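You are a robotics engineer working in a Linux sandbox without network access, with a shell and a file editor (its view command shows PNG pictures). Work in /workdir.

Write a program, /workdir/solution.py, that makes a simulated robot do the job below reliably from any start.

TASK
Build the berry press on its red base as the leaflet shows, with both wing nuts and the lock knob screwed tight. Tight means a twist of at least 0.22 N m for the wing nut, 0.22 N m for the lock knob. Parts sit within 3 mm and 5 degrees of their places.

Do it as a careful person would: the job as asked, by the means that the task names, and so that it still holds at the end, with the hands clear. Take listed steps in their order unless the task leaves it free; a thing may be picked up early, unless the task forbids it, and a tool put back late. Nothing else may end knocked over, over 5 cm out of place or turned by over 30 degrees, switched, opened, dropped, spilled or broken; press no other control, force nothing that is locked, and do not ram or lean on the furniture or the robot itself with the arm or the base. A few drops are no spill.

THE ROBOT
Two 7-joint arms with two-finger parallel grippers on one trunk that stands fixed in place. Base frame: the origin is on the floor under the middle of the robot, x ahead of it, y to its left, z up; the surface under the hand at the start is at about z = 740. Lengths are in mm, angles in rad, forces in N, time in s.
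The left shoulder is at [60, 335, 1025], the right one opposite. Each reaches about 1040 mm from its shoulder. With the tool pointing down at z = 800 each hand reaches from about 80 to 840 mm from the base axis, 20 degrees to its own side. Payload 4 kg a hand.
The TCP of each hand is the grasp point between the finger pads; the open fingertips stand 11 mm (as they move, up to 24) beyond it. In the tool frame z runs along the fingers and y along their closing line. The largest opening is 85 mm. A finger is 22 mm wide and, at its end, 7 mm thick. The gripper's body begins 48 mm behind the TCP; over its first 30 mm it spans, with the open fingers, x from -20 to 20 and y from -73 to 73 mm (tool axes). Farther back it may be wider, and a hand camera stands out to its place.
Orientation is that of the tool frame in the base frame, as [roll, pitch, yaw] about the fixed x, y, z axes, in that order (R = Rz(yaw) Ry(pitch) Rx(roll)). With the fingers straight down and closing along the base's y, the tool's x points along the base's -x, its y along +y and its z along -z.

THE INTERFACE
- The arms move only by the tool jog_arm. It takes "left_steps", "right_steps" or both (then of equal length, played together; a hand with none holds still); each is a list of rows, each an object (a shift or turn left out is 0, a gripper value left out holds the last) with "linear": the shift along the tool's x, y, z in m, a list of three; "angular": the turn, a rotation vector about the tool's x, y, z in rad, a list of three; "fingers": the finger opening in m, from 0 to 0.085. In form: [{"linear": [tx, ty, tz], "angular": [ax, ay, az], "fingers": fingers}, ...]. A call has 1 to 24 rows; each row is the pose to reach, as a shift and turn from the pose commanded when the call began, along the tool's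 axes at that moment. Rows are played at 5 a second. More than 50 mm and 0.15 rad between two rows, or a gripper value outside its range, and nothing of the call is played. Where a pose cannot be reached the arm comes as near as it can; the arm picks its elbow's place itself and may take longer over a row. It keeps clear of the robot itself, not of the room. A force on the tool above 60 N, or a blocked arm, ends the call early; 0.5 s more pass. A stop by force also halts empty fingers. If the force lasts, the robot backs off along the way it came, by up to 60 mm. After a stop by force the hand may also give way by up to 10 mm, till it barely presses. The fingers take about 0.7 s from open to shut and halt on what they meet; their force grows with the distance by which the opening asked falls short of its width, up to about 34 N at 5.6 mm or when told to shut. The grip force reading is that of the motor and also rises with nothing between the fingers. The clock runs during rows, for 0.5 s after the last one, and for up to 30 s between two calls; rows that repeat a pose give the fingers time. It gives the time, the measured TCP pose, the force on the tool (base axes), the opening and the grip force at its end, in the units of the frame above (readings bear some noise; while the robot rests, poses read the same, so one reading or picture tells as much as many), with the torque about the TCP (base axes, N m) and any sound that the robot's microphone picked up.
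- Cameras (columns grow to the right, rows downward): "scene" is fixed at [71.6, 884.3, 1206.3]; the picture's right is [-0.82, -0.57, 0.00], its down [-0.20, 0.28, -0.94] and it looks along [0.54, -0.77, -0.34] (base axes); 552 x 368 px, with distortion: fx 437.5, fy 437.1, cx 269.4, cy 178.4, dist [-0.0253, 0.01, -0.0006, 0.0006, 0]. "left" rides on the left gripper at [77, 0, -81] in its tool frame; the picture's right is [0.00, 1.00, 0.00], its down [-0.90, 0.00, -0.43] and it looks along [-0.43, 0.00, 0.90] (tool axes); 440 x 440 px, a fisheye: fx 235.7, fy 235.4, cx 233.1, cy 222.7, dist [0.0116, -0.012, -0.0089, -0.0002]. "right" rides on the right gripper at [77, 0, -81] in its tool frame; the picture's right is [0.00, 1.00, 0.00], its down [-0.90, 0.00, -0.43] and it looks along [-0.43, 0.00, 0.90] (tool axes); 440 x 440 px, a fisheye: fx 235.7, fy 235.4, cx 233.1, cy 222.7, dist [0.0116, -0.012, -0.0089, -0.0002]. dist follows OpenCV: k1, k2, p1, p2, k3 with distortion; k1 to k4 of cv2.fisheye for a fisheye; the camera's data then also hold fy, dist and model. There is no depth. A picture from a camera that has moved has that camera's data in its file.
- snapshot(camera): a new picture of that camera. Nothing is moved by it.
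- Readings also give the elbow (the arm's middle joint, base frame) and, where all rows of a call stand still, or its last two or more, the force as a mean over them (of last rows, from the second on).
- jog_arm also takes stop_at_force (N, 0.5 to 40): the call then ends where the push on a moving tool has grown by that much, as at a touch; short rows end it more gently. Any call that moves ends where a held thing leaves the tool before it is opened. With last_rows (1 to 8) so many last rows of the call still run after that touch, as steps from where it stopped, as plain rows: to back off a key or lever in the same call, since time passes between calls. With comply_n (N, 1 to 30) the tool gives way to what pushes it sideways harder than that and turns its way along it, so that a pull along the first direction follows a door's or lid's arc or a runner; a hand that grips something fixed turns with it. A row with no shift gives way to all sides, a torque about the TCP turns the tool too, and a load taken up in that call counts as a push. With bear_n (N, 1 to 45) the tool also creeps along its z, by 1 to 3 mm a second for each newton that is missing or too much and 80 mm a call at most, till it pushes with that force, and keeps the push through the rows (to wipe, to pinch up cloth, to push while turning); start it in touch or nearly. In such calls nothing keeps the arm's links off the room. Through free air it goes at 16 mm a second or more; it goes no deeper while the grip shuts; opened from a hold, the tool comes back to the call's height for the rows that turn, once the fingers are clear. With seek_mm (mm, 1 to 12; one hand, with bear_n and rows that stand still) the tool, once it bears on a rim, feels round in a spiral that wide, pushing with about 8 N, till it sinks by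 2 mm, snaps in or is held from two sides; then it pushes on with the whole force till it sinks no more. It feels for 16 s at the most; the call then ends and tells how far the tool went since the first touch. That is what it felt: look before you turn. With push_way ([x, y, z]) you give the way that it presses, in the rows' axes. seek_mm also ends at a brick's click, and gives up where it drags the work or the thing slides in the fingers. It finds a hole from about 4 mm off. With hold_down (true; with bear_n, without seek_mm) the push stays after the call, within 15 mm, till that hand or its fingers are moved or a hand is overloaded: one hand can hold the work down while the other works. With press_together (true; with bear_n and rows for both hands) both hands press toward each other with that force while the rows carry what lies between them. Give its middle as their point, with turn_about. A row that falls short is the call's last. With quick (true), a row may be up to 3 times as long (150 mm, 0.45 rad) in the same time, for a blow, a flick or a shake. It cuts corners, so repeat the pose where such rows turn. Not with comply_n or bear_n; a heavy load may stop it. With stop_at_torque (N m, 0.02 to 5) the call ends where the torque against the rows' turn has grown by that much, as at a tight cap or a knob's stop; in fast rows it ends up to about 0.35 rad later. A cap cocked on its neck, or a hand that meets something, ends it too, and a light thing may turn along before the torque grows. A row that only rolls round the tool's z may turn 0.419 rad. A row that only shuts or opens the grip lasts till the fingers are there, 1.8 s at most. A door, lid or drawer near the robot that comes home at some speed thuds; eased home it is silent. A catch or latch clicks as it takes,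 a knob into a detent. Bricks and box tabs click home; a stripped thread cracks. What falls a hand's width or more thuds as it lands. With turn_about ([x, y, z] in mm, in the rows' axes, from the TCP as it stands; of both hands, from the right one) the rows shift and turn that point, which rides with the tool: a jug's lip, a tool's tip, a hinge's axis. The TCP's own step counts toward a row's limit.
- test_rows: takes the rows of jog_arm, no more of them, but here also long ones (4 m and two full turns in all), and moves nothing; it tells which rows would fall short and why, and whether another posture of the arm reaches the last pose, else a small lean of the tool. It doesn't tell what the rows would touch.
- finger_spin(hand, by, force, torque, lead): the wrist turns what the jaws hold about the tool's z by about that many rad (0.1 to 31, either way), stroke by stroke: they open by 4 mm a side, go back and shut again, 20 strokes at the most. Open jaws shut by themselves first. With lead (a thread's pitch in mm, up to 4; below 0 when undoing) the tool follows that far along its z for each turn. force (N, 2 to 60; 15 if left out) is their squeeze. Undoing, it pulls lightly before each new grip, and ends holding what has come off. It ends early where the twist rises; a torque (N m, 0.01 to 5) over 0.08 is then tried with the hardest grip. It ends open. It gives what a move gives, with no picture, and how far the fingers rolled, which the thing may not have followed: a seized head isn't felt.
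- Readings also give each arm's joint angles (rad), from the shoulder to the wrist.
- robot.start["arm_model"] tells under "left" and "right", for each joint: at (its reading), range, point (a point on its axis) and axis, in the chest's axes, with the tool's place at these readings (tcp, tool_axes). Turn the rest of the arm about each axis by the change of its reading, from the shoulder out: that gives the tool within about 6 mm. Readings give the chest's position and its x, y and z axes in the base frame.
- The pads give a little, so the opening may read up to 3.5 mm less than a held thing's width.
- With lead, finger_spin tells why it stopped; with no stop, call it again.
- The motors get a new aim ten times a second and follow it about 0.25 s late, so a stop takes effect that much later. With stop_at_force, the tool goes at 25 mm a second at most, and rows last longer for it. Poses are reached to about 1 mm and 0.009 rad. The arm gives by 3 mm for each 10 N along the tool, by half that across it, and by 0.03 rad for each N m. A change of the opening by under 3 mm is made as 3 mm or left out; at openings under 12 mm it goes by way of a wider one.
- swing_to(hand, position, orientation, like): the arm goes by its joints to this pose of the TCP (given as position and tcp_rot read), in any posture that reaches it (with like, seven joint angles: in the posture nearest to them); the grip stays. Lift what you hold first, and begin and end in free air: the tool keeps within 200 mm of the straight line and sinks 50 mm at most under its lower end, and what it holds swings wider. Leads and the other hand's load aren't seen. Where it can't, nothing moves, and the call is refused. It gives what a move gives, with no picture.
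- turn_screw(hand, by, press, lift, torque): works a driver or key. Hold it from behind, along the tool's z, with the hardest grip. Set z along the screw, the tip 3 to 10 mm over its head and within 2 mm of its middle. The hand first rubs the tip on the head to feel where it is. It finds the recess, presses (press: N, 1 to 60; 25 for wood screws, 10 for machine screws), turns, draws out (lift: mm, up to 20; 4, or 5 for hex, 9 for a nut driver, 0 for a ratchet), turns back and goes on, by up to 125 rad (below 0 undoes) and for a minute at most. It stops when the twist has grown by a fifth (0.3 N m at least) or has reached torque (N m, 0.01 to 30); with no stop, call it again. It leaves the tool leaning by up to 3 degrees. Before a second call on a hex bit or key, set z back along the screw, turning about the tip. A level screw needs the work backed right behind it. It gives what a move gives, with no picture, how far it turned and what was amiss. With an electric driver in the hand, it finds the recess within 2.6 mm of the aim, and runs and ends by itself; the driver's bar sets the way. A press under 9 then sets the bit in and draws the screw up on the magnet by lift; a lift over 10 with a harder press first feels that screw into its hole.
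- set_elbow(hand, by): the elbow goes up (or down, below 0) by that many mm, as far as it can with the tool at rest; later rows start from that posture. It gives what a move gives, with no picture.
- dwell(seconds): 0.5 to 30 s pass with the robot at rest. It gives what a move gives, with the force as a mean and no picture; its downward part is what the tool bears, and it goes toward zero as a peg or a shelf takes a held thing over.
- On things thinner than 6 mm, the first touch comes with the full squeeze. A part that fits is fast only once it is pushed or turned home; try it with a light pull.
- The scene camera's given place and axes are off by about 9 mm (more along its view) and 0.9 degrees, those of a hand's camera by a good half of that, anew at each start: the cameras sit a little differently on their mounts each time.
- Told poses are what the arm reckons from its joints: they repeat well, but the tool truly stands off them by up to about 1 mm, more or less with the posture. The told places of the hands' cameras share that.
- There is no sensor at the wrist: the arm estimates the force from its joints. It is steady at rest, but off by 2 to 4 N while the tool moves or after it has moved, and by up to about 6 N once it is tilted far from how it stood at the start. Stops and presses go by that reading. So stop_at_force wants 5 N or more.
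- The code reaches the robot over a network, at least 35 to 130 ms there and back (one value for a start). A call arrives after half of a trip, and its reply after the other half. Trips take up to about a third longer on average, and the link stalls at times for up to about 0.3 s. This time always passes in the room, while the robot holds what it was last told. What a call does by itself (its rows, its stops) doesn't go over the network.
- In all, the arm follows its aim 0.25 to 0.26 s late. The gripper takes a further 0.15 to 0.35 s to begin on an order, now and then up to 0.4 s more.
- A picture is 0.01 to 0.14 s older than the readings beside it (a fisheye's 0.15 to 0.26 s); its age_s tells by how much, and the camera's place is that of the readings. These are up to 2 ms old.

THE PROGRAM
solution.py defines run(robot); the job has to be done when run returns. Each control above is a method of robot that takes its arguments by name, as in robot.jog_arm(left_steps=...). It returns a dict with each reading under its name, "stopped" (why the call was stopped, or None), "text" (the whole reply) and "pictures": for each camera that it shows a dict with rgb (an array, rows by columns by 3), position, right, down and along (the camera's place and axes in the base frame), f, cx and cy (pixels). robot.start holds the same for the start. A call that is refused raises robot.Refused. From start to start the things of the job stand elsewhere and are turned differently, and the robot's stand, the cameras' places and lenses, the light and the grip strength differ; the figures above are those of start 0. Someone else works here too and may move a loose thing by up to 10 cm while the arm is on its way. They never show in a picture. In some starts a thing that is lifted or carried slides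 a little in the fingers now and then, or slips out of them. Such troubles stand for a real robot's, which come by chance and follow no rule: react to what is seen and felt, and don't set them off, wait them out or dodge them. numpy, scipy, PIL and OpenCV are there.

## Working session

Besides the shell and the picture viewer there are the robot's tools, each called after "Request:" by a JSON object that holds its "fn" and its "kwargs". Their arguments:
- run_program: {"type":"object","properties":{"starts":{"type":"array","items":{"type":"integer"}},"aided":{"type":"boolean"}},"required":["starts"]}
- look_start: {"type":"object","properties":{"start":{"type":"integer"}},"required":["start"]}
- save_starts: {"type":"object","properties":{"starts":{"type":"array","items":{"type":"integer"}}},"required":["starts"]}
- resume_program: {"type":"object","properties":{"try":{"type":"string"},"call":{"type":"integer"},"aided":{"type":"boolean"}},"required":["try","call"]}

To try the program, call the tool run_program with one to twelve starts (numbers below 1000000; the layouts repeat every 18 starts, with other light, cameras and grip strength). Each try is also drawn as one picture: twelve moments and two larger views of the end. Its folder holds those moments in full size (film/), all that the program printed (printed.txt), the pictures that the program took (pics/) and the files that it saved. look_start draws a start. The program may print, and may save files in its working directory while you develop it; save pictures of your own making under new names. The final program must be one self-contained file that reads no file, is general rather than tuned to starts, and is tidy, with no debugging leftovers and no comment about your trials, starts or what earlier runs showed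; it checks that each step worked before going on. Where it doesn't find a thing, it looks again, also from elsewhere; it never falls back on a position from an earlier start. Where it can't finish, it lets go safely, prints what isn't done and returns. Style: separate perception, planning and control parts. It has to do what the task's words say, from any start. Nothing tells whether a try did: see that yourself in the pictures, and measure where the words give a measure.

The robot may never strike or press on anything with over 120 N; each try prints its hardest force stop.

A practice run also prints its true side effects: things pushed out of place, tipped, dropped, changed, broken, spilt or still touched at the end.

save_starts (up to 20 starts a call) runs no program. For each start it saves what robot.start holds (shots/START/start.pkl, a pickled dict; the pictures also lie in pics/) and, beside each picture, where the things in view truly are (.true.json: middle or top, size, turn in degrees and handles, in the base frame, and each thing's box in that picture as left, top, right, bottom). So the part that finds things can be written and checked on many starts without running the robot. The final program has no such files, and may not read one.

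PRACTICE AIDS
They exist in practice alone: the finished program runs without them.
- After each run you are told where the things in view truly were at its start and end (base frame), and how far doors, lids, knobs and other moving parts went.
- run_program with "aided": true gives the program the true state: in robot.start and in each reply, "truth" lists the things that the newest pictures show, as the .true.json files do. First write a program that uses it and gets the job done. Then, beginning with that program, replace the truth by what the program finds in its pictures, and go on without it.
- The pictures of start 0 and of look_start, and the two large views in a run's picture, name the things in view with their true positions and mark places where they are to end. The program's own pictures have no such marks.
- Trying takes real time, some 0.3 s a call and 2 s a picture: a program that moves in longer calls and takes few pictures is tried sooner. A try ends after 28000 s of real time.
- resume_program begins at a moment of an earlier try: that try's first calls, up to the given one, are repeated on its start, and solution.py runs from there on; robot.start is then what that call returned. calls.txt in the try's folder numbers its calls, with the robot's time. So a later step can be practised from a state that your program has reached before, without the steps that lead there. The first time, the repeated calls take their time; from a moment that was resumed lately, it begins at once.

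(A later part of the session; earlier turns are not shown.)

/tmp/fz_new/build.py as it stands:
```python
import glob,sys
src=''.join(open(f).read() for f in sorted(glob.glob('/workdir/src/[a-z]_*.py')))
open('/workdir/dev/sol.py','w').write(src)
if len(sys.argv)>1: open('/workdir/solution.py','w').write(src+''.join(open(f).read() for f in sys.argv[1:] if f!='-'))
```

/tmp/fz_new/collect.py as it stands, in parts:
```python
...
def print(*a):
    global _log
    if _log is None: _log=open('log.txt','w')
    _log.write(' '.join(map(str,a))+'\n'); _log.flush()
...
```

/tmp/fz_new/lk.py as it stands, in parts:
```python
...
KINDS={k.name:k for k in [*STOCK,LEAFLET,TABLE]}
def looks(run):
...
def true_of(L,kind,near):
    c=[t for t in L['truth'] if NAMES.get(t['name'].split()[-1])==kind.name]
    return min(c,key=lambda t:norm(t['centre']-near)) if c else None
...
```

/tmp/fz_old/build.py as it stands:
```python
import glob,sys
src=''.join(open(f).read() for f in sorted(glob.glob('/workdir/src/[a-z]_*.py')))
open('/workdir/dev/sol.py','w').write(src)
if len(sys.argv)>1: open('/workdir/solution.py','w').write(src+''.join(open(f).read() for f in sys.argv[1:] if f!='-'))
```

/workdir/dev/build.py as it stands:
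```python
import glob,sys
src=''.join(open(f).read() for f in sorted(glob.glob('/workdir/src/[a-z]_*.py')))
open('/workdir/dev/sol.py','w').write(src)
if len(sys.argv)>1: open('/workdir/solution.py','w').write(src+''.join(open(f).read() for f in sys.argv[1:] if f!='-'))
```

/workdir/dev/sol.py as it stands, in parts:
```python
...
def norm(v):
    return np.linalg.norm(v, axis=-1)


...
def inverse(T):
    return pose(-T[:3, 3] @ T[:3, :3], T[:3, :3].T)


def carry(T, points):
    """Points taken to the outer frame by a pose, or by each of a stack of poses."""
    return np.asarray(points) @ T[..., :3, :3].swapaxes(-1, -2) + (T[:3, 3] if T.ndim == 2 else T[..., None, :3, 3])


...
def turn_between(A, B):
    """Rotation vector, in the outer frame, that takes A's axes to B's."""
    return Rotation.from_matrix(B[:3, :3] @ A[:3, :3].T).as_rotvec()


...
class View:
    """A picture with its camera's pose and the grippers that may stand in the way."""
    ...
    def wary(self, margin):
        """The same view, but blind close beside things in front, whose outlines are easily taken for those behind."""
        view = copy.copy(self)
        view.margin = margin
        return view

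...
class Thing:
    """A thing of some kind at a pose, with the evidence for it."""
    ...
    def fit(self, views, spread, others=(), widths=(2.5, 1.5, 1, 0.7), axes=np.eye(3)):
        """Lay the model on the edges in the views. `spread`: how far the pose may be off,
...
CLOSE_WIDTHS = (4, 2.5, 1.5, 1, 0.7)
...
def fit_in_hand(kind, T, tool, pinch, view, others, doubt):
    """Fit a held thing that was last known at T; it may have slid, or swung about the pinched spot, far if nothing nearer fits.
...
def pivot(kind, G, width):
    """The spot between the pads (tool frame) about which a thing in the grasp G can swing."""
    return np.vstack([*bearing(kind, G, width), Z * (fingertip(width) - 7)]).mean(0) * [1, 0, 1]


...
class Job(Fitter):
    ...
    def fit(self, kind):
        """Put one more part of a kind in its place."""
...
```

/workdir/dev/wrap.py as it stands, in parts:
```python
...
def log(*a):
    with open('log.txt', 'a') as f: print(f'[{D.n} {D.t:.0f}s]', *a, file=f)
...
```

View /workdir/view/a.png

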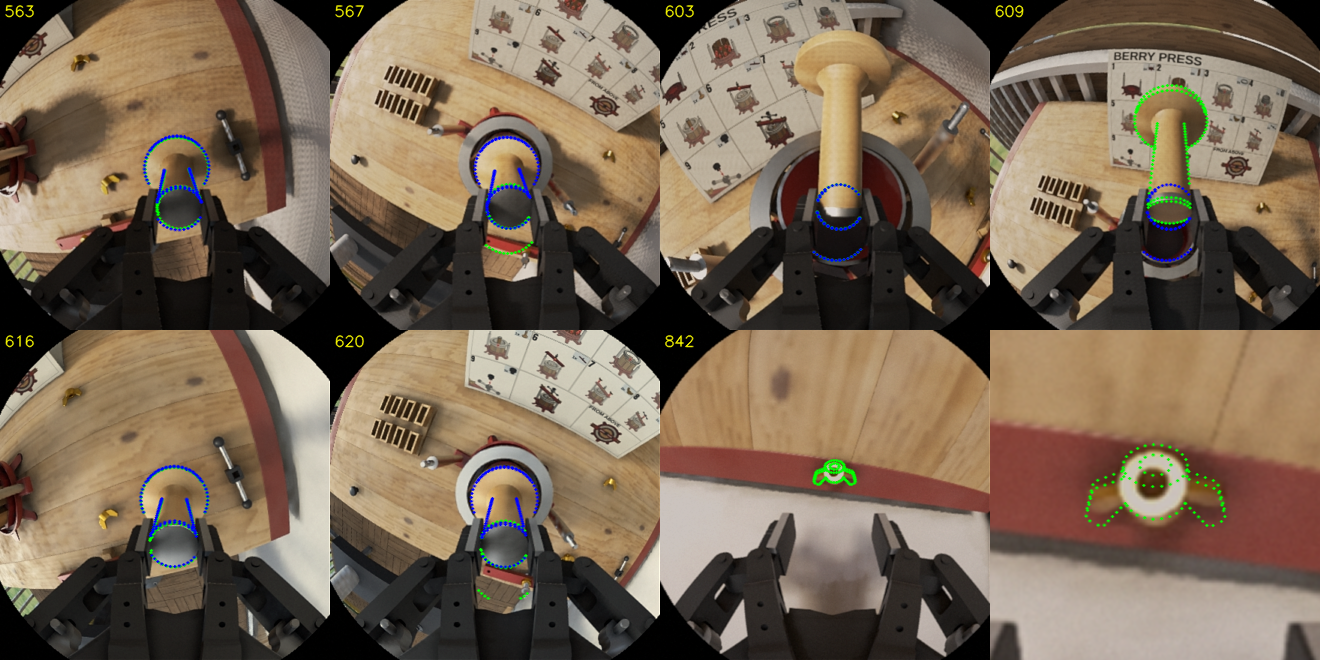

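```bash
cd /workdir; sed -n '/^def grasps_of/,/^def turns_of/p' src/d_planning.py; sed -n '/^def pinch/,/^def /p;/^def bearing/,/^@/p' src/d_planning.py | head -50
```

```text
def grasps_of(kind):
    """The grasps on a kind of thing, leaving out those that its symmetry repeats."""
    def upright(rows, tilt_cost):
        return [(G, width, opening, cost + tilt_cost * np.arccos(np.clip(-G[2, 2], -1, 1))) for G, width, opening, cost in rows]

    few, many = [0, -12, 12, -24, 24, -36, 36], [0, 12, 24, 36, 48, 60, 75, 90]
    if kind is STAVE:
        rows = (pinches(kind, [Z * 55], Y, -Z, 36, range(0, 40, 10), (6, 9, 14), (7, 14))
                + pinches(kind, [Z * 46], X, -Z, 12, range(0, 90, 10), (8, 14), (10,), 240)
                + pinches(kind, [Z * 0, Z * 25], X, -Z, 12, (60, 90), (8,), (10,), 240))
        for tilt in (20, 30, 38, 45, 52, 60, 70, 80, 90):
            corner = 11 * heading(np.radians(tilt))
            spots = [X * (corner[0] - 4.2) + Z * (corner[1] + lowest) for lowest in (46, 42, 37, 31, 24, 10, -11)]
            rows += pinches(kind, spots, Y, -Z, 36, [tilt], [0], (7, 14))
        foot = lattice([-6, 6], [-18, 18], [-50, -65, -80])
        rows = [(G, width, opening, cost + 1.5 * (1 - in_sight(carry(inverse(G), foot), width).mean())
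                 + 2 * ramp(norm((G @ CAMERA)[:2, 3]), 70, 20)) for G, width, opening, cost in rows]
    elif kind is HOOP:
        rows = upright(pinches(kind, [X * 62.8 + Z * 21], X, -Z, 19, few, (6, 8), (12,), 12), 1)
    elif kind is SLEEVE:
        rows = upright(pinches(kind, [X * 44.2 + Z * 121], X, -Z, 4.6, few + [-50, 50, -65, 65], (5, 8), (12,), 30), 1)
    elif kind is PLUNGER:
        rows = upright(pinches(kind, [Z * 116], X, -Z, 31, many, (6, 12), (8, 16), 90), 1)
    elif kind is CROSSBAR:
        rows = upright(pinches(kind, [Z * 78], X, -Z, 10, many[:5], (4, 6.5), (16,), 110)
                       + pinches(kind, [Z * 78], Y, -Z, 10, many[:5], (4, 6.5), (16,), 110, cost=0.6)
                       + pinches(kind, [Z * 83.5], X, -Z, 10, (90,), (5.5,), (20,), 110, cost=0.8)
                       + pinches(kind, [Z * 84.7], X, -Z, 10, (75,), (7,), (20,), 110, cost=0.8), 1)
        # A bar that lies on its side is taken by its square with the pads' corners, so that it can swing down past the collar.
        rows = [(G, *more, turned(G, -X * 1.45 * (G[2, 2] > -0.5), carry(G, pivot(kind, G, 10)))) for G, *more in rows]
    elif kind is NUT:
        rows = upright(pinches(kind, [Z * 20.5], X, -Z, 43.6, (0, 12, 24, 156, 168, 180), (7, 10), (10,), 4), 1)
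        rows += pinches(kind, [Z * 6.5], Y, -Z, 18.4, (0, 20, 35, 145, 160, 180), (3,), (12,), 40, cost=5)
        for lean in (0, 8, -8, 16, -16, 25, -25, 35):
            spot = Y * (8.5 - 11 * abs(np.sin(np.radians(lean)))) + Z * (20.5 - 5 * np.sign(lean))
            level = pinches(kind, [spot], X, -Z, 43.6, [90 - lean], [0], (10,), 4, cost=abs(lean) / 5)
            rolls = () if lean else (NUT_ROLL, -NUT_ROLL)
            rows += level + [(pose(turn=Z * roll) @ G, 42, 54, cost + 1) for G, _, _, cost in level for roll in rolls]
    elif kind is HANDLE:
        rolls = [Rotation.from_rotvec(X * roll).apply([Y, -Z]) for roll in (1.25, np.pi / 2, np.pi - 1.25)]
        rows = upright(pinches(kind, [Z * 9.25], Y, -Z, 23, many[:5], (2, 5, 7), (14,), 200)
                       + pinches(kind, [Z * 9.25], Z, -Y, 18.5, many[:3], (5, 8), (14,), 200), 1)
        rows += [row for y, z in rolls for row in pinches(kind, [X * 27 + Z * 9.25], y, z, 7.6, (0, 20), (7, 9), (10,), 40, cost=2)]
    else:
        rows = upright(pinches(kind, [Z * 19], X, -Z, 29, many + [110, 135, 160, 180], (4, 7), (14,), 50), 1)
        rows += pinches(kind, [Z * 15.5], X, -Z, 29, (118, 125, 132), (3, 5), (14,), 25, cost=3)
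        rows = [(G, width, opening, cost + 2 * ramp(unit((G @ CAMERA)[:3, 3])[2], 0.8, 0.9)) for G, width, opening, cost in rows]
    return Grasps(*zip(*rows))


def turns_of(kind):
def bearing(kind, G, width):
    """For each pad, those of its points (tool frame, 1.5 mm apart) that bear on a thing in the grasp G."""
    pad = lattice(np.arange(-9.75, 10, 1.5), [width / 2 - 0.9], fingertip(width) - np.arange(1.25, 30, 1.5))
    return [points[kind.shape.gap(carry(G, points), 0, 1) < 0] for points in (pad, pad * [1, -1, 1])]


def pivot(kind, G, width):
    """The spot between the pads (tool frame) about which a thing in the grasp G can swing."""
    return np.vstack([*bearing(kind, G, width), Z * (fingertip(width) - 7)]).mean(0) * [1, 0, 1]


def pinches(kind, spots, closing, ahead, width, tilts, depths, plays=(12,), wanted_area=120, cost=0.0):
def pinches(kind, spots, closing, ahead, width, tilts, depths, plays=(12,), wanted_area=120, cost=0.0):
    """Grasps that close along an axis on spots of a thing; tilts (degrees) turn the fingers about that axis,
    """Grasps that close along an axis on spots of a thing; tilts (degrees) turn the fingers about that axis,
    depths say how far the tips pass the spot, plays how much wider the fingers come."""
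    depths say how far the tips pass the spot, plays how much wider the fingers come."""
    rows = []
    rows = []
    for spot, tilt, depth in itertools.product(spots, np.radians(tilts), depths):
    for spot, tilt, depth in itertools.product(spots, np.radians(tilts), depths):
        z = Rotation.from_rotvec(closing * tilt).apply(ahead)
        z = Rotation.from_rotvec(closing * tilt).apply(ahead)
        for side in (1, -1):
        for side in (1, -1):
            G = aimed(spot + z * (depth - fingertip(width)), z, np.cross(side * closing, z))
            G = aimed(spot + z * (depth - fingertip(width)), z, np.cross(side * closing, z))
            area = 2.25 * min(map(len, bearing(kind, G, width)))
            area = 2.25 * min(map(len, bearing(kind, G, width)))
            for play in plays if area > 0.4 * wanted_area else ():
            for play in plays if area > 0.4 * wanted_area else ():
                balls = gripper_balls(width + play)
                balls = gripper_balls(width + play)
                points = np.vstack([carry(backed(G, back), balls[:, :3]) for back in (0, 12)])
                points = np.vstack([carry(backed(G, back), balls[:, :3]) for back in (0, 12)])
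                if kind.shape.gap(points, np.tile(balls[:, 3], 2), 2).min() > 1.5:
                if kind.shape.gap(points, np.tile(balls[:, 3], 2), 2).min() > 1.5:
                    rows.append((G, width, width + play, cost + 3 * ramp(area, wanted_area, 0) ** 2 * 2 + ramp(play, 14, 0)))
                    rows.append((G, width, width + play, cost + 3 * ramp(area, wanted_area, 0) ** 2 * 2 + ramp(play, 14, 0)))
    return rows
    return rows




def in_sight(points, width):
def in_sight(points, width):
    """Which points, given in the tool frame, the hand's camera sees."""
    return (unit(points - CAMERA[:3, 3]) @ CAMERA[:3, 2] > 0.66) & ~gripper_shape(width).hides(points, CAMERA[:3, 3])
```

```bash
cd /workdir/dev; python3 build.py; cat > r22.py <<'E'
from lk import *
import re
cv2.setNumThreads(1)
runs=sorted(sum((glob.glob(f'/workdir/runs/0{k}_*') for k in (16,17,18,23,24,25)),[]))[int(sys.argv[1])::2]
rows=[]
for d in runs:
  run=d.split('/')[-1]
  if not glob.glob(d+'/looks.pkl'): continue
  old={}
  for l in open(d+'/log.txt'):
    m=re.match(r'\[(\d+) .*in hand support ([\d.]+) shown ([\d.]+) moved \[([^]]*)\] turn \[([^]]*)\]',l)
    if m: old[int(m[1])]=(float(m[2]),float(m[3]),np.array(m[4].split(),float),np.array(m[5].split(),float))
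  for L in [L for L in looks(run) if L['call'] in old and L['load']]:
    o=old[L['call']]
    if o[0]>0.5 and norm(o[2])<7 and norm(o[3])<7: continue
    kind=KINDS[L['load'][0]]; tr=L['truth'] and true_of(L,kind,L['tool'][:3,3])
    rows.append((run,L['call'],L['view'].__dict__,[(t.kind.name,t.pose) for t in L['things']],L['tool'],L['load'],o,tr))
pickle.dump(rows,open(f'/tmp/hand{sys.argv[1]}.pkl','wb')); print(len(rows))
E
python3 r22.py 0 & python3 r22.py 1; wait; cat > r23.py <<'E'
from lk import *
cv2.setNumThreads(1)
for run,call,vd,th,tool,load,o,tr in pickle.load(open(f'/tmp/hand{sys.argv[1]}.pkl','rb')):
    v=View.__new__(View); v.__dict__.update(vd); th=[Thing(KINDS[n],T) for n,T in th]
    kind=KINDS[load[0]]; T=tool@load[1]; pinch=carry(tool,pivot(kind,inverse(load[1]),load[2]))
    nom=Thing(kind,T).fit([v.wary(6)],1.2*np.array([1,.6,1,.008,.008,.008]),th,CLOSE_WIDTHS[2:],tool[:3,:3])
    t=fit_in_hand(kind,T,tool,pinch,v,th,1.2)
    turn=np.degrees(norm(turn_between(T,t.pose))); mv=norm(t.middle-carry(T,kind.middle))
    e=lambda x:'%.0f'%norm(x.middle-tr['centre']) if tr else '-'
    if turn>7 or mv>7 or tr and norm(t.middle-tr['centre'])>6: print(run[1:3],run[-4:],call,kind.name[:7],f'nom {nom.support:.2f}/{nom.shown:.2f} e{e(nom)} alt {t.support:.2f}/{t.shown:.2f} e{e(t)} turn {turn:.0f} mv {mv:.0f}')
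E
python3 r23.py 0 >/tmp/a & python3 r23.py 1 >/tmp/b; wait; sort -k4,4 -k6,6 /tmp/a /tmp/b
```

```text
54
61
18 3052 580 crossba nom 0.14/0.76 e13 alt 0.66/0.79 e1 turn 52 mv 14
25 4042 584 crossba nom 0.16/0.39 e- alt 0.68/0.73 e- turn 69 mv 32
23 3052 61 crossba nom 0.18/0.42 e- alt 0.67/0.77 e- turn 74 mv 35
23 3034 65 crossba nom 0.19/0.42 e- alt 0.66/0.77 e- turn 69 mv 34
24 4024 551 crossba nom 0.20/0.39 e- alt 0.67/0.70 e- turn 73 mv 34
23 3056 61 crossba nom 0.20/0.94 e- alt 0.67/0.91 e- turn 82 mv 39
23 3074 61 crossba nom 0.21/0.92 e- alt 0.67/0.93 e- turn 70 mv 34
23 4024 65 crossba nom 0.22/0.42 e- alt 0.66/0.71 e- turn 73 mv 35
18 3058 553 crossba nom 0.23/0.67 e6 alt 0.69/0.75 e1 turn 15 mv 7
18 3052 590 crossba nom 0.23/0.76 e24 alt 0.45/0.73 e23 turn 7 mv 5
18 3070 552 crossba nom 0.24/0.77 e12 alt 0.47/0.75 e5 turn 29 mv 10
23 3020 61 crossba nom 0.24/0.90 e- alt 0.66/0.93 e- turn 74 mv 34
24 4028 551 crossba nom 0.25/0.96 e- alt 0.69/0.94 e- turn 85 mv 39
18 3070 556 crossba nom 0.26/0.76 e10 alt 0.67/0.72 e1 turn 10 mv 9
18 3056 574 crossba nom 0.29/0.76 e11 alt 0.68/0.74 e1 turn 25 mv 11
18 3052 600 crossba nom 0.30/0.68 e40 alt 0.47/0.66 e40 turn 5 mv 3
24 4030 533 crossba nom 0.30/0.86 e- alt 0.61/0.85 e- turn 23 mv 13
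18 3076 530 crossba nom 0.32/0.87 e9 alt 0.67/0.86 e1 turn 22 mv 13
23 3034 69 crossba nom 0.35/0.77 e- alt 0.68/0.79 e- turn 9 mv 5
16 2003 124 crossba nom 0.38/0.78 e14 alt 0.67/0.86 e3 turn 2 mv 15
25 4040 593 crossba nom 0.43/0.77 e- alt 0.70/0.77 e- turn 1 mv 14
18 3056 582 crossba nom 0.44/0.73 e3 alt 0.69/0.73 e2 turn 8 mv 4
18 3052 584 crossba nom 0.44/0.75 e8 alt 0.44/0.75 e8 turn 0 mv 1
25 4032 843 handle nom 0.45/0.83 e- alt 0.56/0.74 e- turn 17 mv 4
24 4020 1137 lock kn nom 0.28/0.78 e- alt 0.60/0.77 e- turn 0 mv 8
25 4036 609 plunger nom 0.42/0.61 e- alt 0.59/0.88 e- turn 74 mv 72
25 4054 625 plunger nom 0.60/0.53 e- alt 0.76/0.69 e- turn 31 mv 33
25 4039 644 sleeve nom 0.23/0.81 e- alt 0.51/0.82 e- turn 3 mv 8
16 2006 195 sleeve nom 0.24/0.81 e56 alt 0.59/0.80 e53 turn 7 mv 8
25 4039 549 sleeve nom 0.25/0.54 e- alt 0.49/0.54 e- turn 5 mv 10
16 2006 219 sleeve nom 0.25/0.82 e235 alt 0.62/0.82 e232 turn 7 mv 8
16 2006 223 sleeve nom 0.26/0.82 e270 alt 0.56/0.83 e268 turn 4 mv 7
16 2006 245 sleeve nom 0.29/0.81 e236 alt 0.69/0.88 e230 turn 7 mv 14
16 2005 103 sleeve nom 0.30/0.62 e7 alt 0.50/0.62 e12 turn 7 mv 12
25 4039 638 sleeve nom 0.34/0.47 e- alt 0.58/0.53 e- turn 7 mv 8
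25 4039 553 sleeve nom 0.39/0.78 e- alt 0.64/0.73 e- turn 4 mv 9
24 4026 241 stave nom 0.13/1.00 e- alt 0.73/0.92 e- turn 63 mv 46
18 3055 60 stave nom 0.28/0.91 e6 alt 0.73/0.89 e1 turn 1 mv 8
17 3021 303 stave nom 0.31/0.64 e16 alt 0.61/0.73 e2 turn 2 mv 14
25 4043 304 stave nom 0.41/0.79 e- alt 0.53/0.33 e- turn 83 mv 62
17 3040 396 stave nom 0.56/0.95 e8 alt 0.73/0.85 e1 turn 9 mv 8
17 3039 298 stave nom 0.59/0.54 e1 alt 0.68/0.31 e15 turn 19 mv 14
24 4029 393 stave nom 0.63/0.83 e- alt 0.81/0.84 e- turn 1 mv 8
17 3018 810 wing nu nom 0.56/0.95 e2 alt 0.75/0.94 e1 turn 7 mv 1
17 3036 806 wing nu nom 0.48/0.97 e4 alt 0.70/0.97 e3 turn 10 mv 1
18 3046 735 wing nu nom 0.43/0.93 e1 alt 0.71/0.96 e1 turn 9 mv 1
18 3076 780 wing nu nom 0.34/0.96 e3 alt 0.73/0.97 e1 turn 31 mv 1
24 4018 862 wing nu nom 0.58/0.89 e- alt 0.66/0.90 e- turn 8 mv 0
24 4030 599 wing nu nom 0.35/0.51 e- alt 0.49/0.46 e- turn 12 mv 3
```

```bash
cd /workdir; ls; wc -l src/*.py; grep -n "^def \|^class " src/c_perception.py
```

```text
dev
pics
runs
shots
solution.py
src
start0
view
   244 src/a_geometry.py
   196 src/b_models.py
   660 src/c_perception.py
   796 src/d_planning.py
   260 src/e_control.py
   507 src/f_job.py
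  2663 total
22:def told_pose(picture):
27:def tint_of(name, channels):
42:class View:
133:def settle_on_edges(jacobian, offsets, weights, width, prior, pull):
146:def calibrate_mount(pictures):
175:def camera_pose(picture, tool, mount):
180:class Thing:
267:class Flat:
319:class Evidence:
382:def top_lines(kind, rest, most=56):
392:def yaws_of(kind, rest, step):
408:def nearest_views(views, point, most=5):
414:def clashes(thing, others):
429:def best_fit(kind, T, views, others, widths=(2.5, 1.5, 1, 0.7)):
445:def reconsider(thing, others):
458:def shake(thing, others, rounds):
469:def plausible(kind, T, table, others):
476:def least_score(thing):
482:def find_things(views, window, half, cell, wanted, table, known):
508:def find_leaflet(views, table):
515:def find_rest(bar, views, table, others):
523:def guess_table(pictures):
557:def level_poses(thing):
568:def laid_level(thing):
572:def settle(thing, others):
584:def refit(thing, views, others):
597:def fit_standing(parts, views, others):
609:def most_likely(kind, T, views, others, steady, loose, guesses, axes=np.eye(3), pinch=None):
626:def fit_in_hand(kind, T, tool, pinch, view, others, doubt):
639:def fit_on_seat(kind, T, views, others):
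649:def fit_on_thread(kind, T, sink, views, others):
656:def misfit(kind, T, wanted):
```

```bash
cd /workdir; ls dev; cat dev/r23.py; cat dev/r21.py
```

```text
all.sh
ba.pkl
ba.py
ba2.py
base.py
build.py
cache_mount0.pkl
cache_mount1.pkl
cache_mount10.pkl
cache_mount11.pkl
cache_mount12.pkl
cache_mount14.pkl
cache_mount15.pkl
cache_mount16.pkl
cache_mount17.pkl
cache_mount2.pkl
cache_mount3.pkl
cache_mount5.pkl
cache_mount6.pkl
cache_mount7.pkl
cache_mount8.pkl
cache_mount9.pkl
cache_world0.pkl
cache_world1.pkl
cache_world10.pkl
cache_world11.pkl
cache_world12.pkl
cache_world14.pkl
cache_world15.pkl
cache_world16.pkl
cache_world17.pkl
cache_world2.pkl
cache_world3.pkl
cache_world5.pkl
cache_world6.pkl
cache_world7.pkl
cache_world8.pkl
cache_world9.pkl
cal0.py
calib.py
cam.py
cl.sh
collect.py
cs.py
d1.py
d2.py
d3.py
data.py
dry.py
ed.py
elbow.py
exp1.py
exp2.py
exp_common.py
fuzz.py
fz_plot.py
grip.pkl
gripfit.py
h.sh
h0.py
h1.py
h2.py
hv.py
k1.py
k2.py
lg.sh
lk.py
ls.py
m2.py
m3.py
m_base.py
m_rest.py
meas.py
multi.py
plan.py
q1.py
r1.py
r10.py
r11.py
r12.py
r13.py
r14.py
r15.py
r16.py
r17.py
r18.py
r19.py
r2.py
r20.py
r21.py
r22.py
r23.py
r3.py
r4.py
r5.py
r6.py
r7.py
r8.py
r9.py
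rp.py
s1.py
s2.py
s3.py
sheet.py
sol.py
src_v1
t1.py
t10.py
t11.py
t2.py
t20.py
t21.py
t22.py
t23.py
t3.py
t30.py
t31.py
t32.py
t33.py
t34.py
t35.py
t36.py
t37.py
t4.py
t40.py
t41.py
t42.py
t43.py
t44.py
t45.py
t5.py
t6.py
t7.py
t8.py
t9.py
tablefind.py
unused.py
v1.py
v2.py
v3.py
v4.py
v5.py
v6.py
v7.py
v8.py
wrap.py
x1.py
x2.py
x3.py
x4.py
x5.py
x6.py
from lk import *
cv2.setNumThreads(1)
for run,call,vd,th,tool,load,o,tr in pickle.load(open(f'/tmp/hand{sys.argv[1]}.pkl','rb')):
    v=View.__new__(View); v.__dict__.update(vd); th=[Thing(KINDS[n],T) for n,T in th]
    kind=KINDS[load[0]]; T=tool@load[1]; pinch=carry(tool,pivot(kind,inverse(load[1]),load[2]))
    nom=Thing(kind,T).fit([v.wary(6)],1.2*np.array([1,.6,1,.008,.008,.008]),th,CLOSE_WIDTHS[2:],tool[:3,:3])
    t=fit_in_hand(kind,T,tool,pinch,v,th,1.2)
    turn=np.degrees(norm(turn_between(T,t.pose))); mv=norm(t.middle-carry(T,kind.middle))
    e=lambda x:'%.0f'%norm(x.middle-tr['centre']) if tr else '-'
    if turn>7 or mv>7 or tr and norm(t.middle-tr['centre'])>6: print(run[1:3],run[-4:],call,kind.name[:7],f'nom {nom.support:.2f}/{nom.shown:.2f} e{e(nom)} alt {t.support:.2f}/{t.shown:.2f} e{e(t)} turn {turn:.0f} mv {mv:.0f}')
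from lk import *
ims=[]
for run,calls in (('025_start4036',(563,567,603,609)),('025_start4054',(616,620))):
  for L in [L for L in looks(run) if L['call'] in calls]:
    v=L['view']; kind=KINDS[L['load'][0]]; tool=L['tool']; T=tool@L['load'][1]; pinch=carry(tool,pivot(kind,inverse(L['load'][1]),L['load'][2]))
    t=fit_in_hand(kind,T,tool,pinch,v,L['things'],.4)
    print(L['call'],'tool',tool[:3,3],tool[:3,2],'plunger up',t.pose[:3,2],'tip in plunger',carry(inverse(t.pose)@tool,Z*fingertip(31)))
    ims.append(label(overlay(v,[t,Thing(kind,T)],size=330),L['call']))
for L in [L for L in looks('025_start4042') if L['call'] in (842,)]:
    n=[t for t in L['things'] if t.kind is NUT and t.middle[2]<800]
    ims.append(label(overlay(L['view'],n,size=330),L['call'])); ims.append(overlay(L['view'],n,n[0].middle,100,330))
sheet(ims,4,'a')
```

```bash
cd /workdir; sed -n 1,20p src/c_perception.py; sed -n 180,266p src/c_perception.py; sed -n 382,660p src/c_perception.py
```

```text
# ======================================================================================
# Perception: cameras, edge fits of the models, and the search for things on the table
# ======================================================================================

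CAMERA = pose([77, 0, -81], np.array([[0, -0.90266, -0.43035], [1, 0, 0], [0, -0.43035, 0.90266]]))
TABLE_COLOUR = np.array([180.0, 150.0, 110.0])
TO_CHANNELS = np.array([[1, 1, 1], [3, -3, 0], [0, 3, -3]], np.float32).T / 3
# Outline of the open gripper as its own camera sees it: ends of straight pieces, tool frame.
GRIPPER_OUTLINE = np.reshape([
    8.98, -48.67, 9.74, 8.61, -44.75, 9.78, 3.08, -43.3, 12.18, -9.84, -43.47, 12.43,
    -13.01, -43.48, 6.42, -12.99, -43.43, -23.51, 9.33, -44.89, 3.1, 9.29, -44.91, -0.3,
    5.07, -57.07, -3.06, 5.46, -56.9, -22.69, 5.55, -66.94, -32.54, 5.6, -62.05, -30.77,
    10.42, -74.77, -42.83, 10.76, -72.39, -58.59, 10.6, -71.14, -34.5, 10.65, -69.44, -34.16,
    15.65, -39.83, -55.76, 15.79, -31.72, -65.22, -13.4, -62.26, -44.49, -13.51, -59.91, -63.26,
    6.24, -22.41, -53.11, 6.42, -20.51, -51.61, 6.26, -19.08, -50.66, 6.1, -16.32, -49.43,
    8.55, -13.67, -48.18, 8.63, -7.7, -48.24, 8.64, -4.81, -49.1, 8.74, -0.34, -50.33], (-1, 2, 3))
OUTLINE_BIAS = pose([0.85, 0, 0], Y * -0.0015)

class Thing:
    """A thing of some kind at a pose, with the evidence for it."""

    def __init__(self, kind, T):
        self.kind, self.pose = kind, T
        self.support = self.colour = self.shown = 0.0
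        self.views = []

    @property
    def middle(self):
        return carry(self.pose, self.kind.middle)

    @property
    def score(self):
        return self.support * (0.3 + 0.7 * self.colour) * min(1, 0.6 + self.shown)

    def hides(self, points, eye):
        hidden = np.zeros(len(points), bool)
        ray = points - eye
        share = np.clip(ray @ (self.middle - eye) / (ray ** 2).sum(1), 0, 1)
        near = norm(eye + share[:, None] * ray - self.middle) < self.kind.radius
        if near.any():
            back = inverse(self.pose)
            hidden[near] = self.kind.shape.hides(carry(back, points[near]), carry(back, eye))
        return hidden

    def gap(self, points, radii=0.0, cap=1.0):
        """Free room between balls and the thing, at most `cap`."""
        gaps = np.full(len(points), float(cap))
        radii = np.broadcast_to(radii, len(points))
        away = points - self.middle
        near = np.nonzero(np.einsum('ij,ij->i', away, away) < (self.kind.radius + radii + cap) ** 2)[0]
        if len(near):
            gaps[near] = self.kind.shape.gap(carry(inverse(self.pose), points[near]), radii[near], cap)
        return gaps

    def lines_in(self, view, others):
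        """The thing's lines that the view shows, in the thing's frame."""
        eye = carry(inverse(self.pose), view.eye)
        points, tangents = self.kind.shape.outline(eye)
        keep = (norm(np.cross(tangents, unit(points - eye))) > 0.25) & ~self.kind.shape.hides(points, eye)
        whole = keep.sum()
        keep[keep] = view.sees(carry(self.pose, points[keep]), others)
        return points[keep], tangents[keep], keep.sum() / max(whole, 1)

    def fit(self, views, spread, others=(), widths=(2.5, 1.5, 1, 0.7), axes=np.eye(3)):
        """Lay the model on the edges in the views. `spread`: how far the pose may be off,
        in mm along and rad about the axes."""
        first, middle = self.pose, self.middle
        both = np.kron(np.eye(2), axes)
        prior = both @ np.diag(1 / np.square(spread)) @ both.T
        for turn, width in enumerate(widths):
            if turn in (0, len(widths) - 2):
                shown = [(view, *self.lines_in(view, others)[:2]) for view in views]
            rows = []
            for view, points, tangents in shown:
                if len(points) > 2:
                    points = carry(self.pose, points)
                    normal, *edges = view.edges_near(points, tangents @ self.pose[:3, :3].T, np.ceil(3 * width))
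                    slopes = view.slopes(points, normal)
                    rows.append((np.hstack([slopes, np.cross(points - self.middle, slopes)]), *edges))
            if not rows:
                break
            pull = np.r_[middle - self.middle, turn_between(self.pose, first)]
            step, certainty = settle_on_edges(*(np.vstack(part) for part in zip(*rows)), width, prior, pull)
            self.pose = shifted(turned(self.pose, step[3:], self.middle), step[:3])
            self.doubt = np.sqrt(np.diag(np.linalg.inv(certainty)))
        return self.judge(views, others)

    def judge(self, views, others=()):
        """Measure how much of the model lies on edges, and how well the colour suits."""
        support, colour, self.shown, tinted = [], [], 0.0, self.kind.tinted(self.pose)
        for view in views:
            points, tangents, share = self.lines_in(view, others)
            if len(points) < 3:
                continue
            self.shown += share / len(views)
            _, offsets, weights = view.edges_near(carry(self.pose, points), tangents @ self.pose[:3, :3].T, 2)
            support.append((weights * np.exp(-0.5 * (offsets / 0.8) ** 2)).max(1))
            spots = tinted[view.sees(tinted, others)]
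            if len(spots):
                colour.append(tint_of(self.kind.tint, view.colours(view.project(spots))))
        self.support = np.concatenate(support).mean() if support else 0.0
        self.colour = np.concatenate(colour).mean() if colour else float(len(tinted) == 0)
        return self


def top_lines(kind, rest, most=56):
    """Level lines of a lying thing that show from above: points and doubled angles of their normals."""
    shape = kind.shape.moved(rest)
    points, tangents = shape.outline(np.array([1.0, 2.0, 3000.0]))
    shown = np.mean([~shape.hides(points, eye) for eye in circle(150, 400, 6, 0.3)], axis=0)
    keep = np.nonzero((shown > 0.7) & (abs(tangents[:, 2]) < 0.6))[0]
    keep = np.random.RandomState(0).permutation(keep)[:most]
    return points[keep], 2 * np.arctan2(tangents[keep, 1], tangents[keep, 0]) + np.pi


def yaws_of(kind, rest, step):
    """The turns on the table that look different, `step` mm apart at the thing's far end."""
    if kind.round and abs(rest[2, 2]) > 0.99:
        return [0.0]
    twice = any(np.allclose(HALF_TURN @ rest, rest @ twin, atol=0.1) for twin in kind.twins)
    span = np.pi if twice else 2 * np.pi
    far = min(norm(carry(rest, kind.corners)[:, :2]).max(), 90)
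    return np.linspace(0, span, int(span * far / step) + 1, endpoint=False)


LEVEL = np.array([5, 5, 0.3, 0.005, 0.005, 0.1])
FLAT = np.array([5, 5, 0.002, 1e-5, 1e-5, 0.1])
LOOSE = np.array([5, 5, 6, 0.2, 0.2, 0.1])
CLOSE_WIDTHS = (4, 2.5, 1.5, 1, 0.7)


def nearest_views(views, point, most=5):
    """The nearest views that have the point in their frame."""
    views = [view for view in views if view.in_frame(view.project(point))]
    return sorted(views, key=lambda view: norm(view.eye - point))[:most]


def clashes(thing, others):
    """Whether the thing would stand inside the table or one of the others."""
    skin = carry(thing.pose, thing.kind.skin)
    if skin[:, 2].min() < TABLE_Z - 5:
        return True
    for other in others:
        if norm(other.middle - thing.middle) < other.kind.radius + thing.kind.radius:
            deep = -7 if other.kind in (REST, LEAFLET) and thing.score > 0.52 else -3
            inner = (other.gap(np.vstack([skin, carry(thing.pose, thing.kind.core)])) < deep).sum()
            inner += (thing.gap(carry(other.pose, np.vstack([other.kind.skin, other.kind.core]))) < deep).sum()
            if inner > 3 or norm(other.middle - thing.middle) < 10 and other.kind is thing.kind:
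                return True
    return False


def best_fit(kind, T, views, others, widths=(2.5, 1.5, 1, 0.7)):
    """Fit a guess, level as it is unless it clearly fits better when let loose."""
    thing = Thing(kind, T)
    views = nearest_views(views, thing.middle)
    thing.fit(views, LEVEL, others, widths)
    if kind.leans and len(views) > 1 and thing.score > 0.2:
        loose = Thing(kind, T).fit(views, LOOSE, others, widths[:1] + widths)
        if loose.score > thing.score + 0.02:
            thing = loose
    if kind is BASE and thing.score > 0.3:
        turns = [Thing(kind, thing.pose @ pose(turn=Z * k * np.pi / 4)).judge(views, others) for k in range(8)]
        thing = max(turns, key=lambda t: t.score).fit(views, LEVEL, others, widths[1:])
    thing.views = views
    return thing


def reconsider(thing, others):
    """Try a doubtful fit in the poses that it is easily mistaken for; a small thing in all the ways it can lie."""
    kind, views = thing.kind, thing.views
    guesses = [(thing.pose @ mistake, LOOSE) for mistake in kind.mistakes]
    guesses += [(pose([*thing.middle[:2], TABLE_Z], Z * yaw) @ rest, LEVEL)
                for rest in kind.rests if kind.radius < 30 for yaw in yaws_of(kind, rest, 14)]
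    for T, spread in guesses if 0.2 < thing.score < 0.56 and len(views) > 1 else ():
        other = Thing(kind, T).fit(views, spread, others, CLOSE_WIDTHS)
        if other.score > max(thing.score + 0.02, 0.4 * (spread is LEVEL)) and not clashes(other, others):
            other.views, thing = views, other
    return thing


def shake(thing, others, rounds):
    """Try to better a doubtful fit from disturbed poses."""
    random = np.random.RandomState(1)
    for _ in range(rounds):
        T = shifted(turned(thing.pose, random.randn(3) * 0.12, thing.middle), random.randn(3) * 4)
        other = Thing(thing.kind, T).fit(thing.views, LOOSE, others)
        if other.score > thing.score + 0.005 and not clashes(other, others):
            other.views, thing = thing.views, other
    return thing


def plausible(kind, T, table, others):
    """Whether a guess has its weight over the table and is not for the most part inside another thing."""
    core = carry(T, kind.core)
    on_table = (abs(carry(inverse(table.pose), core.mean(0))[:2]) < TABLE_HALF).all()
    return on_table and not any((other.gap(core) < 0).mean() > 0.3 for other in others)


def least_score(thing):
    """The score from which a fit is believed. It is higher where no colour backs it, and for staves,
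    for which wood grain and wooden holders are easily taken."""
    return 0.42 if thing.kind is STAVE or not len(thing.kind.tinted(thing.pose)) else 0.3


def find_things(views, window, half, cell, wanted, table, known):
    """Search a window of the table for so many things of each kind as `wanted` says."""
    found = []
    for least, leaning in ((0.56, False), (0.52, True), (0, True)):
        missing = {kind: count - sum(t.kind is kind for t in found) for kind, count in wanted.items()}
        if not any(missing.values()):
            break
        evidence = Evidence(views, window, half, cell, table, known + found)
        fits = []
        for kind, count in missing.items():
            if count:
                guesses = evidence.search(kind, kind.rests + leaning * kind.leans, count + 3)
                guesses = [T for T in guesses if plausible(kind, T, table, known + found)]
                tried = [best_fit(kind, T, views, known + found) for T in guesses[:count + 1 + len(kind.rests) + 9 * leaning]]
                tried.sort(key=lambda t: -t.score)
                fits += [reconsider(t, known + found) if leaning and k < count + 2 else t for k, t in enumerate(tried)]
        for thing in sorted(fits, key=lambda t: -t.score):
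            if missing[thing.kind] and thing.shown > 0.1 and plausible(thing.kind, thing.pose, table, known + found):
                if leaning and thing.kind.leans and 0.35 < thing.score < 0.62 and len(thing.views) > 1:
                    thing = shake(thing, known + found, 6)
                if thing.score > max(least, least_score(thing)) and not clashes(thing, known + found):
                    found.append(thing)
                    missing[thing.kind] -= 1
    return found


def find_leaflet(views, table):
    evidence = Evidence(views, table.pose, TABLE_HALF - [100, 250], 5.0, table, border=270)
    fits = [Thing(LEAFLET, T).fit(views, LEVEL * [4, 4, 9, 4, 4, 1], widths=(6, 4, 3, 2, 1))
            for T in evidence.search(LEAFLET, LEAFLET.rests, 5)]
    return max(fits, key=lambda thing: thing.score)


def find_rest(bar, views, table, others):
    """The crossbar's rest, where the bar lies on it and hides most of it."""
    views = nearest_views(views, bar.middle)
    evidence = Evidence(views, pose([*bar.middle[:2], TABLE_Z]), (60, 60), 2.0, table, others)
    fits = [best_fit(REST, T, views, others) for T in evidence.search(REST, REST.rests, 8)]
    return sorted(fits, key=lambda thing: thing.score)[-1:]


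def guess_table(pictures):
    """The table's rough pose, from where the pictures show light wood and the red strips at its ends."""
    cell = 8.0
    x, y = np.meshgrid(np.arange(-500, 1500, cell), np.arange(-1500, 1500, cell))
    plane = np.dstack([x, y, 0 * x + TABLE_Z])
    votes = 0
    for picture in pictures:
        view = View(picture, told_pose(picture))
        hue, depth, light = cv2.split(cv2.cvtColor(cv2.GaussianBlur(view.rgb, (0, 0), 0.8), cv2.COLOR_RGB2HSV))
        warm = (hue > 11) & (hue < 28) & (depth > 43) & (light > 40)
        masks = np.dstack([warm & (light > 0.72 * np.percentile(light[warm], 92)),
                           ((hue < 7) | (hue > 167)) & (depth > 63), light > 0]) & (light > 45)[..., None]
        if view.fisheye:
            masks[290:] = False
        ahead = (plane - view.eye) @ view.camera[:3, 2:3] > 0
        votes = votes + view.sample(masks.astype(np.float32), view.project(plane)) * ahead
    wood, red, seen = cv2.split(votes)
    wood, red = (2 * wood - seen + red) / np.maximum(seen, 1), red / np.maximum(seen, 1)
    around = np.dstack(np.meshgrid(*[np.arange(-800, 801, cell)] * 2))

    def best_place(yaw):
        deep, wide = abs(around @ heading(yaw)[:2]), abs(around @ heading(yaw + np.pi / 2)[:2])
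        top = (deep < 350) & (wide < 600)
        strips = top & (wide > 555)
        expected = 1.0 * (top & ~strips) - 0.7 * ((deep < 290) & (wide < 495)) - ((deep < 410) & (wide < 660) & ~top)
        score = sum(cv2.filter2D(image, -1, kernel.astype(np.float32), borderType=cv2.BORDER_CONSTANT)
                    for image, kernel in ((wood, expected), (red, 4 * strips)))
        return score.max(), yaw, plane.reshape(-1, 3)[score.argmax()].tolist()

    yaw = max(map(best_place, np.radians(np.arange(-88, 90, 4))))[1]
    _, yaw, at = max(map(best_place, yaw + np.radians(np.arange(-3, 3.1, 0.5))))
    return Thing(TABLE, pose(at, Z * yaw))


def level_poses(thing):
    """The poses in which a thing can rest on the bare table where it is, and how far off each is (mm)."""
    kind = thing.kind
    for rest, twin in itertools.product(kind.rests, kind.twins):
        up = thing.pose[:3, :3] @ (rest @ twin)[2, :3]
        T = turned(thing.pose, unit(np.cross(up, Z)) * np.arccos(np.clip(up[2], -1, 1)), thing.middle)
        T = shifted(T, Z * (TABLE_Z - carry(T, kind.corners)[:, 2].min()))
        if abs(T[2, :3] @ (rest @ twin)[2, :3]) > 0.99:
            yield T, norm(carry(T, kind.corners) - carry(thing.pose, kind.corners)).max()


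def laid_level(thing):
    return min(level_poses(thing), key=lambda pair: pair[1])


def settle(thing, others):
    """Lay a thing level, unless it shows clearly that it leans on something."""
    T, off = laid_level(thing)
    if off < 2.5 or not thing.kind.leans:
        thing.pose = T if thing.kind is not LEAFLET else thing.pose
    elif off < 12 and thing.views:
        level = Thing(thing.kind, T).fit(thing.views, FLAT, others)
        propped = any(other.gap(carry(thing.pose, thing.kind.skin), 0, 3).min() < 3 for other in others)
        if level.score > thing.judge(thing.views, others).score - (0.01 if propped else 0.08) and not clashes(level, others):
            thing.pose = laid_level(level)[0]


def refit(thing, views, others):
    """A fresh fit of a thing in closer views; it keeps its tilt and height if it lies level, unless it has clearly rolled."""
    fresh = Thing(thing.kind, thing.pose).fit(views, FLAT, others, CLOSE_WIDTHS)
    rolled = [Thing(NUT, T).fit(views, FLAT, others, CLOSE_WIDTHS) for T, off in level_poses(thing) if thing.kind is NUT and 3 < off < 20]
    fresh = max([fit for fit in rolled if fit.support > fresh.support + 0.03] or [fresh], key=lambda fit: fit.support)
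    fresh.views = views + thing.views[:3]
    if laid_level(thing)[1] > 0.5:
        both = Thing(thing.kind, thing.pose).fit(fresh.views, LOOSE, others, CLOSE_WIDTHS).judge(views, others)
        if both.score > fresh.score - 0.03:
            both.views, fresh = fresh.views, both
    return fresh


def fit_standing(parts, views, others):
    """Fit joined parts of the press, which may have been nudged along the table, as one thing at the first one's pose.
    By the time that there is more than one, their place is well known."""
    T, leeway = parts[0].pose, 2 if len(parts) == 1 else 0.6
    kind = Kind('press', sum((part.kind.shape.moved(inverse(T) @ part.pose) for part in parts), Shape()), None, Z)
    best = Thing(kind, T).fit(views, [leeway, leeway, 0.6, 0.002, 0.002, leeway / 200], others, CLOSE_WIDTHS[1:])
    if best.support < 0.5 and best.shown > 0.12:
        fits = [Thing(kind, shifted(T, by)).fit(views, LEVEL, others, CLOSE_WIDTHS) for by in (*circle(6, 0, 4), *circle(14, 0, 8))]
        best = max([fit for fit in fits if fit.support > max(best.support + 0.12, 0.5)] or [best], key=lambda fit: fit.support)
    return best


def most_likely(kind, T, views, others, steady, loose, guesses, axes=np.eye(3), pinch=None):
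    """Fit a thing that ought to be at T, give or take `steady`. Another pose has to fit clearly better,
    the more so the farther it takes the thing from where it is pinched."""
    views = [view.wary(6) for view in views]
    best = Thing(kind, T).fit(views, steady, others, CLOSE_WIDTHS[2:], axes)
    needed = max(best.support + 0.08, 0.42)
    for guess in [T, *guesses]:
        if best.support < 0.72:
            other = Thing(kind, guess).fit(views, loose, others, CLOSE_WIDTHS, axes)
            slid = 0 if pinch is None else norm(carry(other.pose @ inverse(T), pinch) - pinch)
            merit = other.support - 0.012 * max(slid - 5, 0)
            if merit > needed and other.shown > 0.3:
                best, needed = other, merit + 0.02
    best.views = views
    return best


def fit_in_hand(kind, T, tool, pinch, view, others, doubt):
    """Fit a held thing that was last known at T; it may have slid, or swung about the pinched spot, far if nothing nearer fits.
    The knob's tilt does not show from above, and its weight has no lever."""
    steady = doubt * np.array([1, 0.6, 1, 0.008, 0.008, 0.008])
    loose = np.array([3, 0.6, 3, 0.03, 0.1, 0.03]) * np.repeat([1, {KNOB: 0.05, NUT: 3}.get(kind, 1)], 3)
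    for swings in ([0],) if kind is KNOB else ([0, 0.15, -0.15, 0.35, -0.35, 0.6, -0.6], [0, *np.linspace(-1.7, 1.7, 28)]):
        guesses = [shifted(turned(T, swing * tool[:3, 1], pinch), -Z * slide) for swing in swings for slide in (0, 6)]
        thing = most_likely(kind, T, [view], others, steady, loose, guesses[1:], tool[:3, :3], pinch)
        if thing.support > (0.65 if kind is CROSSBAR else 0.47) or thing.shown < 0.15:
            break
    return thing


def fit_on_seat(kind, T, views, others):
    """Fit a part that ought to sit at T, but may have stuck higher up, aslant or beside its seat."""
    middle, spin = carry(T, kind.middle), 0.25 if kind is NUT else 0.02
    guesses = [shifted(T, Z * up) for up in (4, 8, 13, 19)]
    guesses += [shifted(turned(T, 0.12 * axis, middle), Z * 0.1 * kind.radius) for axis in (T[:3, 0], -T[:3, 0], T[:3, 1], -T[:3, 1])]
    guesses += [shifted(T, T[:3, 0] * out + Z * up) for out in (-16, -9, 9, 16) for up in (6, 15) if kind is STAVE]
    guesses += [T @ pose(turn=Z * k * np.pi / 8) for k in range(1, 8) if kind is NUT]
    return most_likely(kind, T, views, others, [1, 1, 0.8, 0.008, 0.008, spin], [3, 3, 4, 0.08, 0.08, spin + 0.1], guesses)


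def fit_on_thread(kind, T, sink, views, others):
    """Fit a nut or knob that was put on at T, however far it has been screwed down since."""
    guesses = [shifted(T, -Z * sink * share) @ pose(turn=Z * k * np.pi / 8) for k in range(1 if kind.round else 8) for share in (0, 0.5, 1)]
    fits = [Thing(kind, guess).fit(views, [1, 1, 2, 0.008, 0.008, 0.2], others, CLOSE_WIDTHS[1:]) for guess in guesses]
    return max(fits, key=lambda fit: fit.score)


def misfit(kind, T, wanted):
    """How far a part at T is from its seat, as a share of what counts as seated. The seat holds it
    sideways once it is down, so its height tells most."""
    turn = turn_between(wanted, T) * [1, 1, not (kind.round or kind is NUT)]
    return max(norm((carry(T, kind.middle) - carry(wanted, kind.middle)) / [5.5, 5.5, 2.8]), norm(turn) / 0.07)
```

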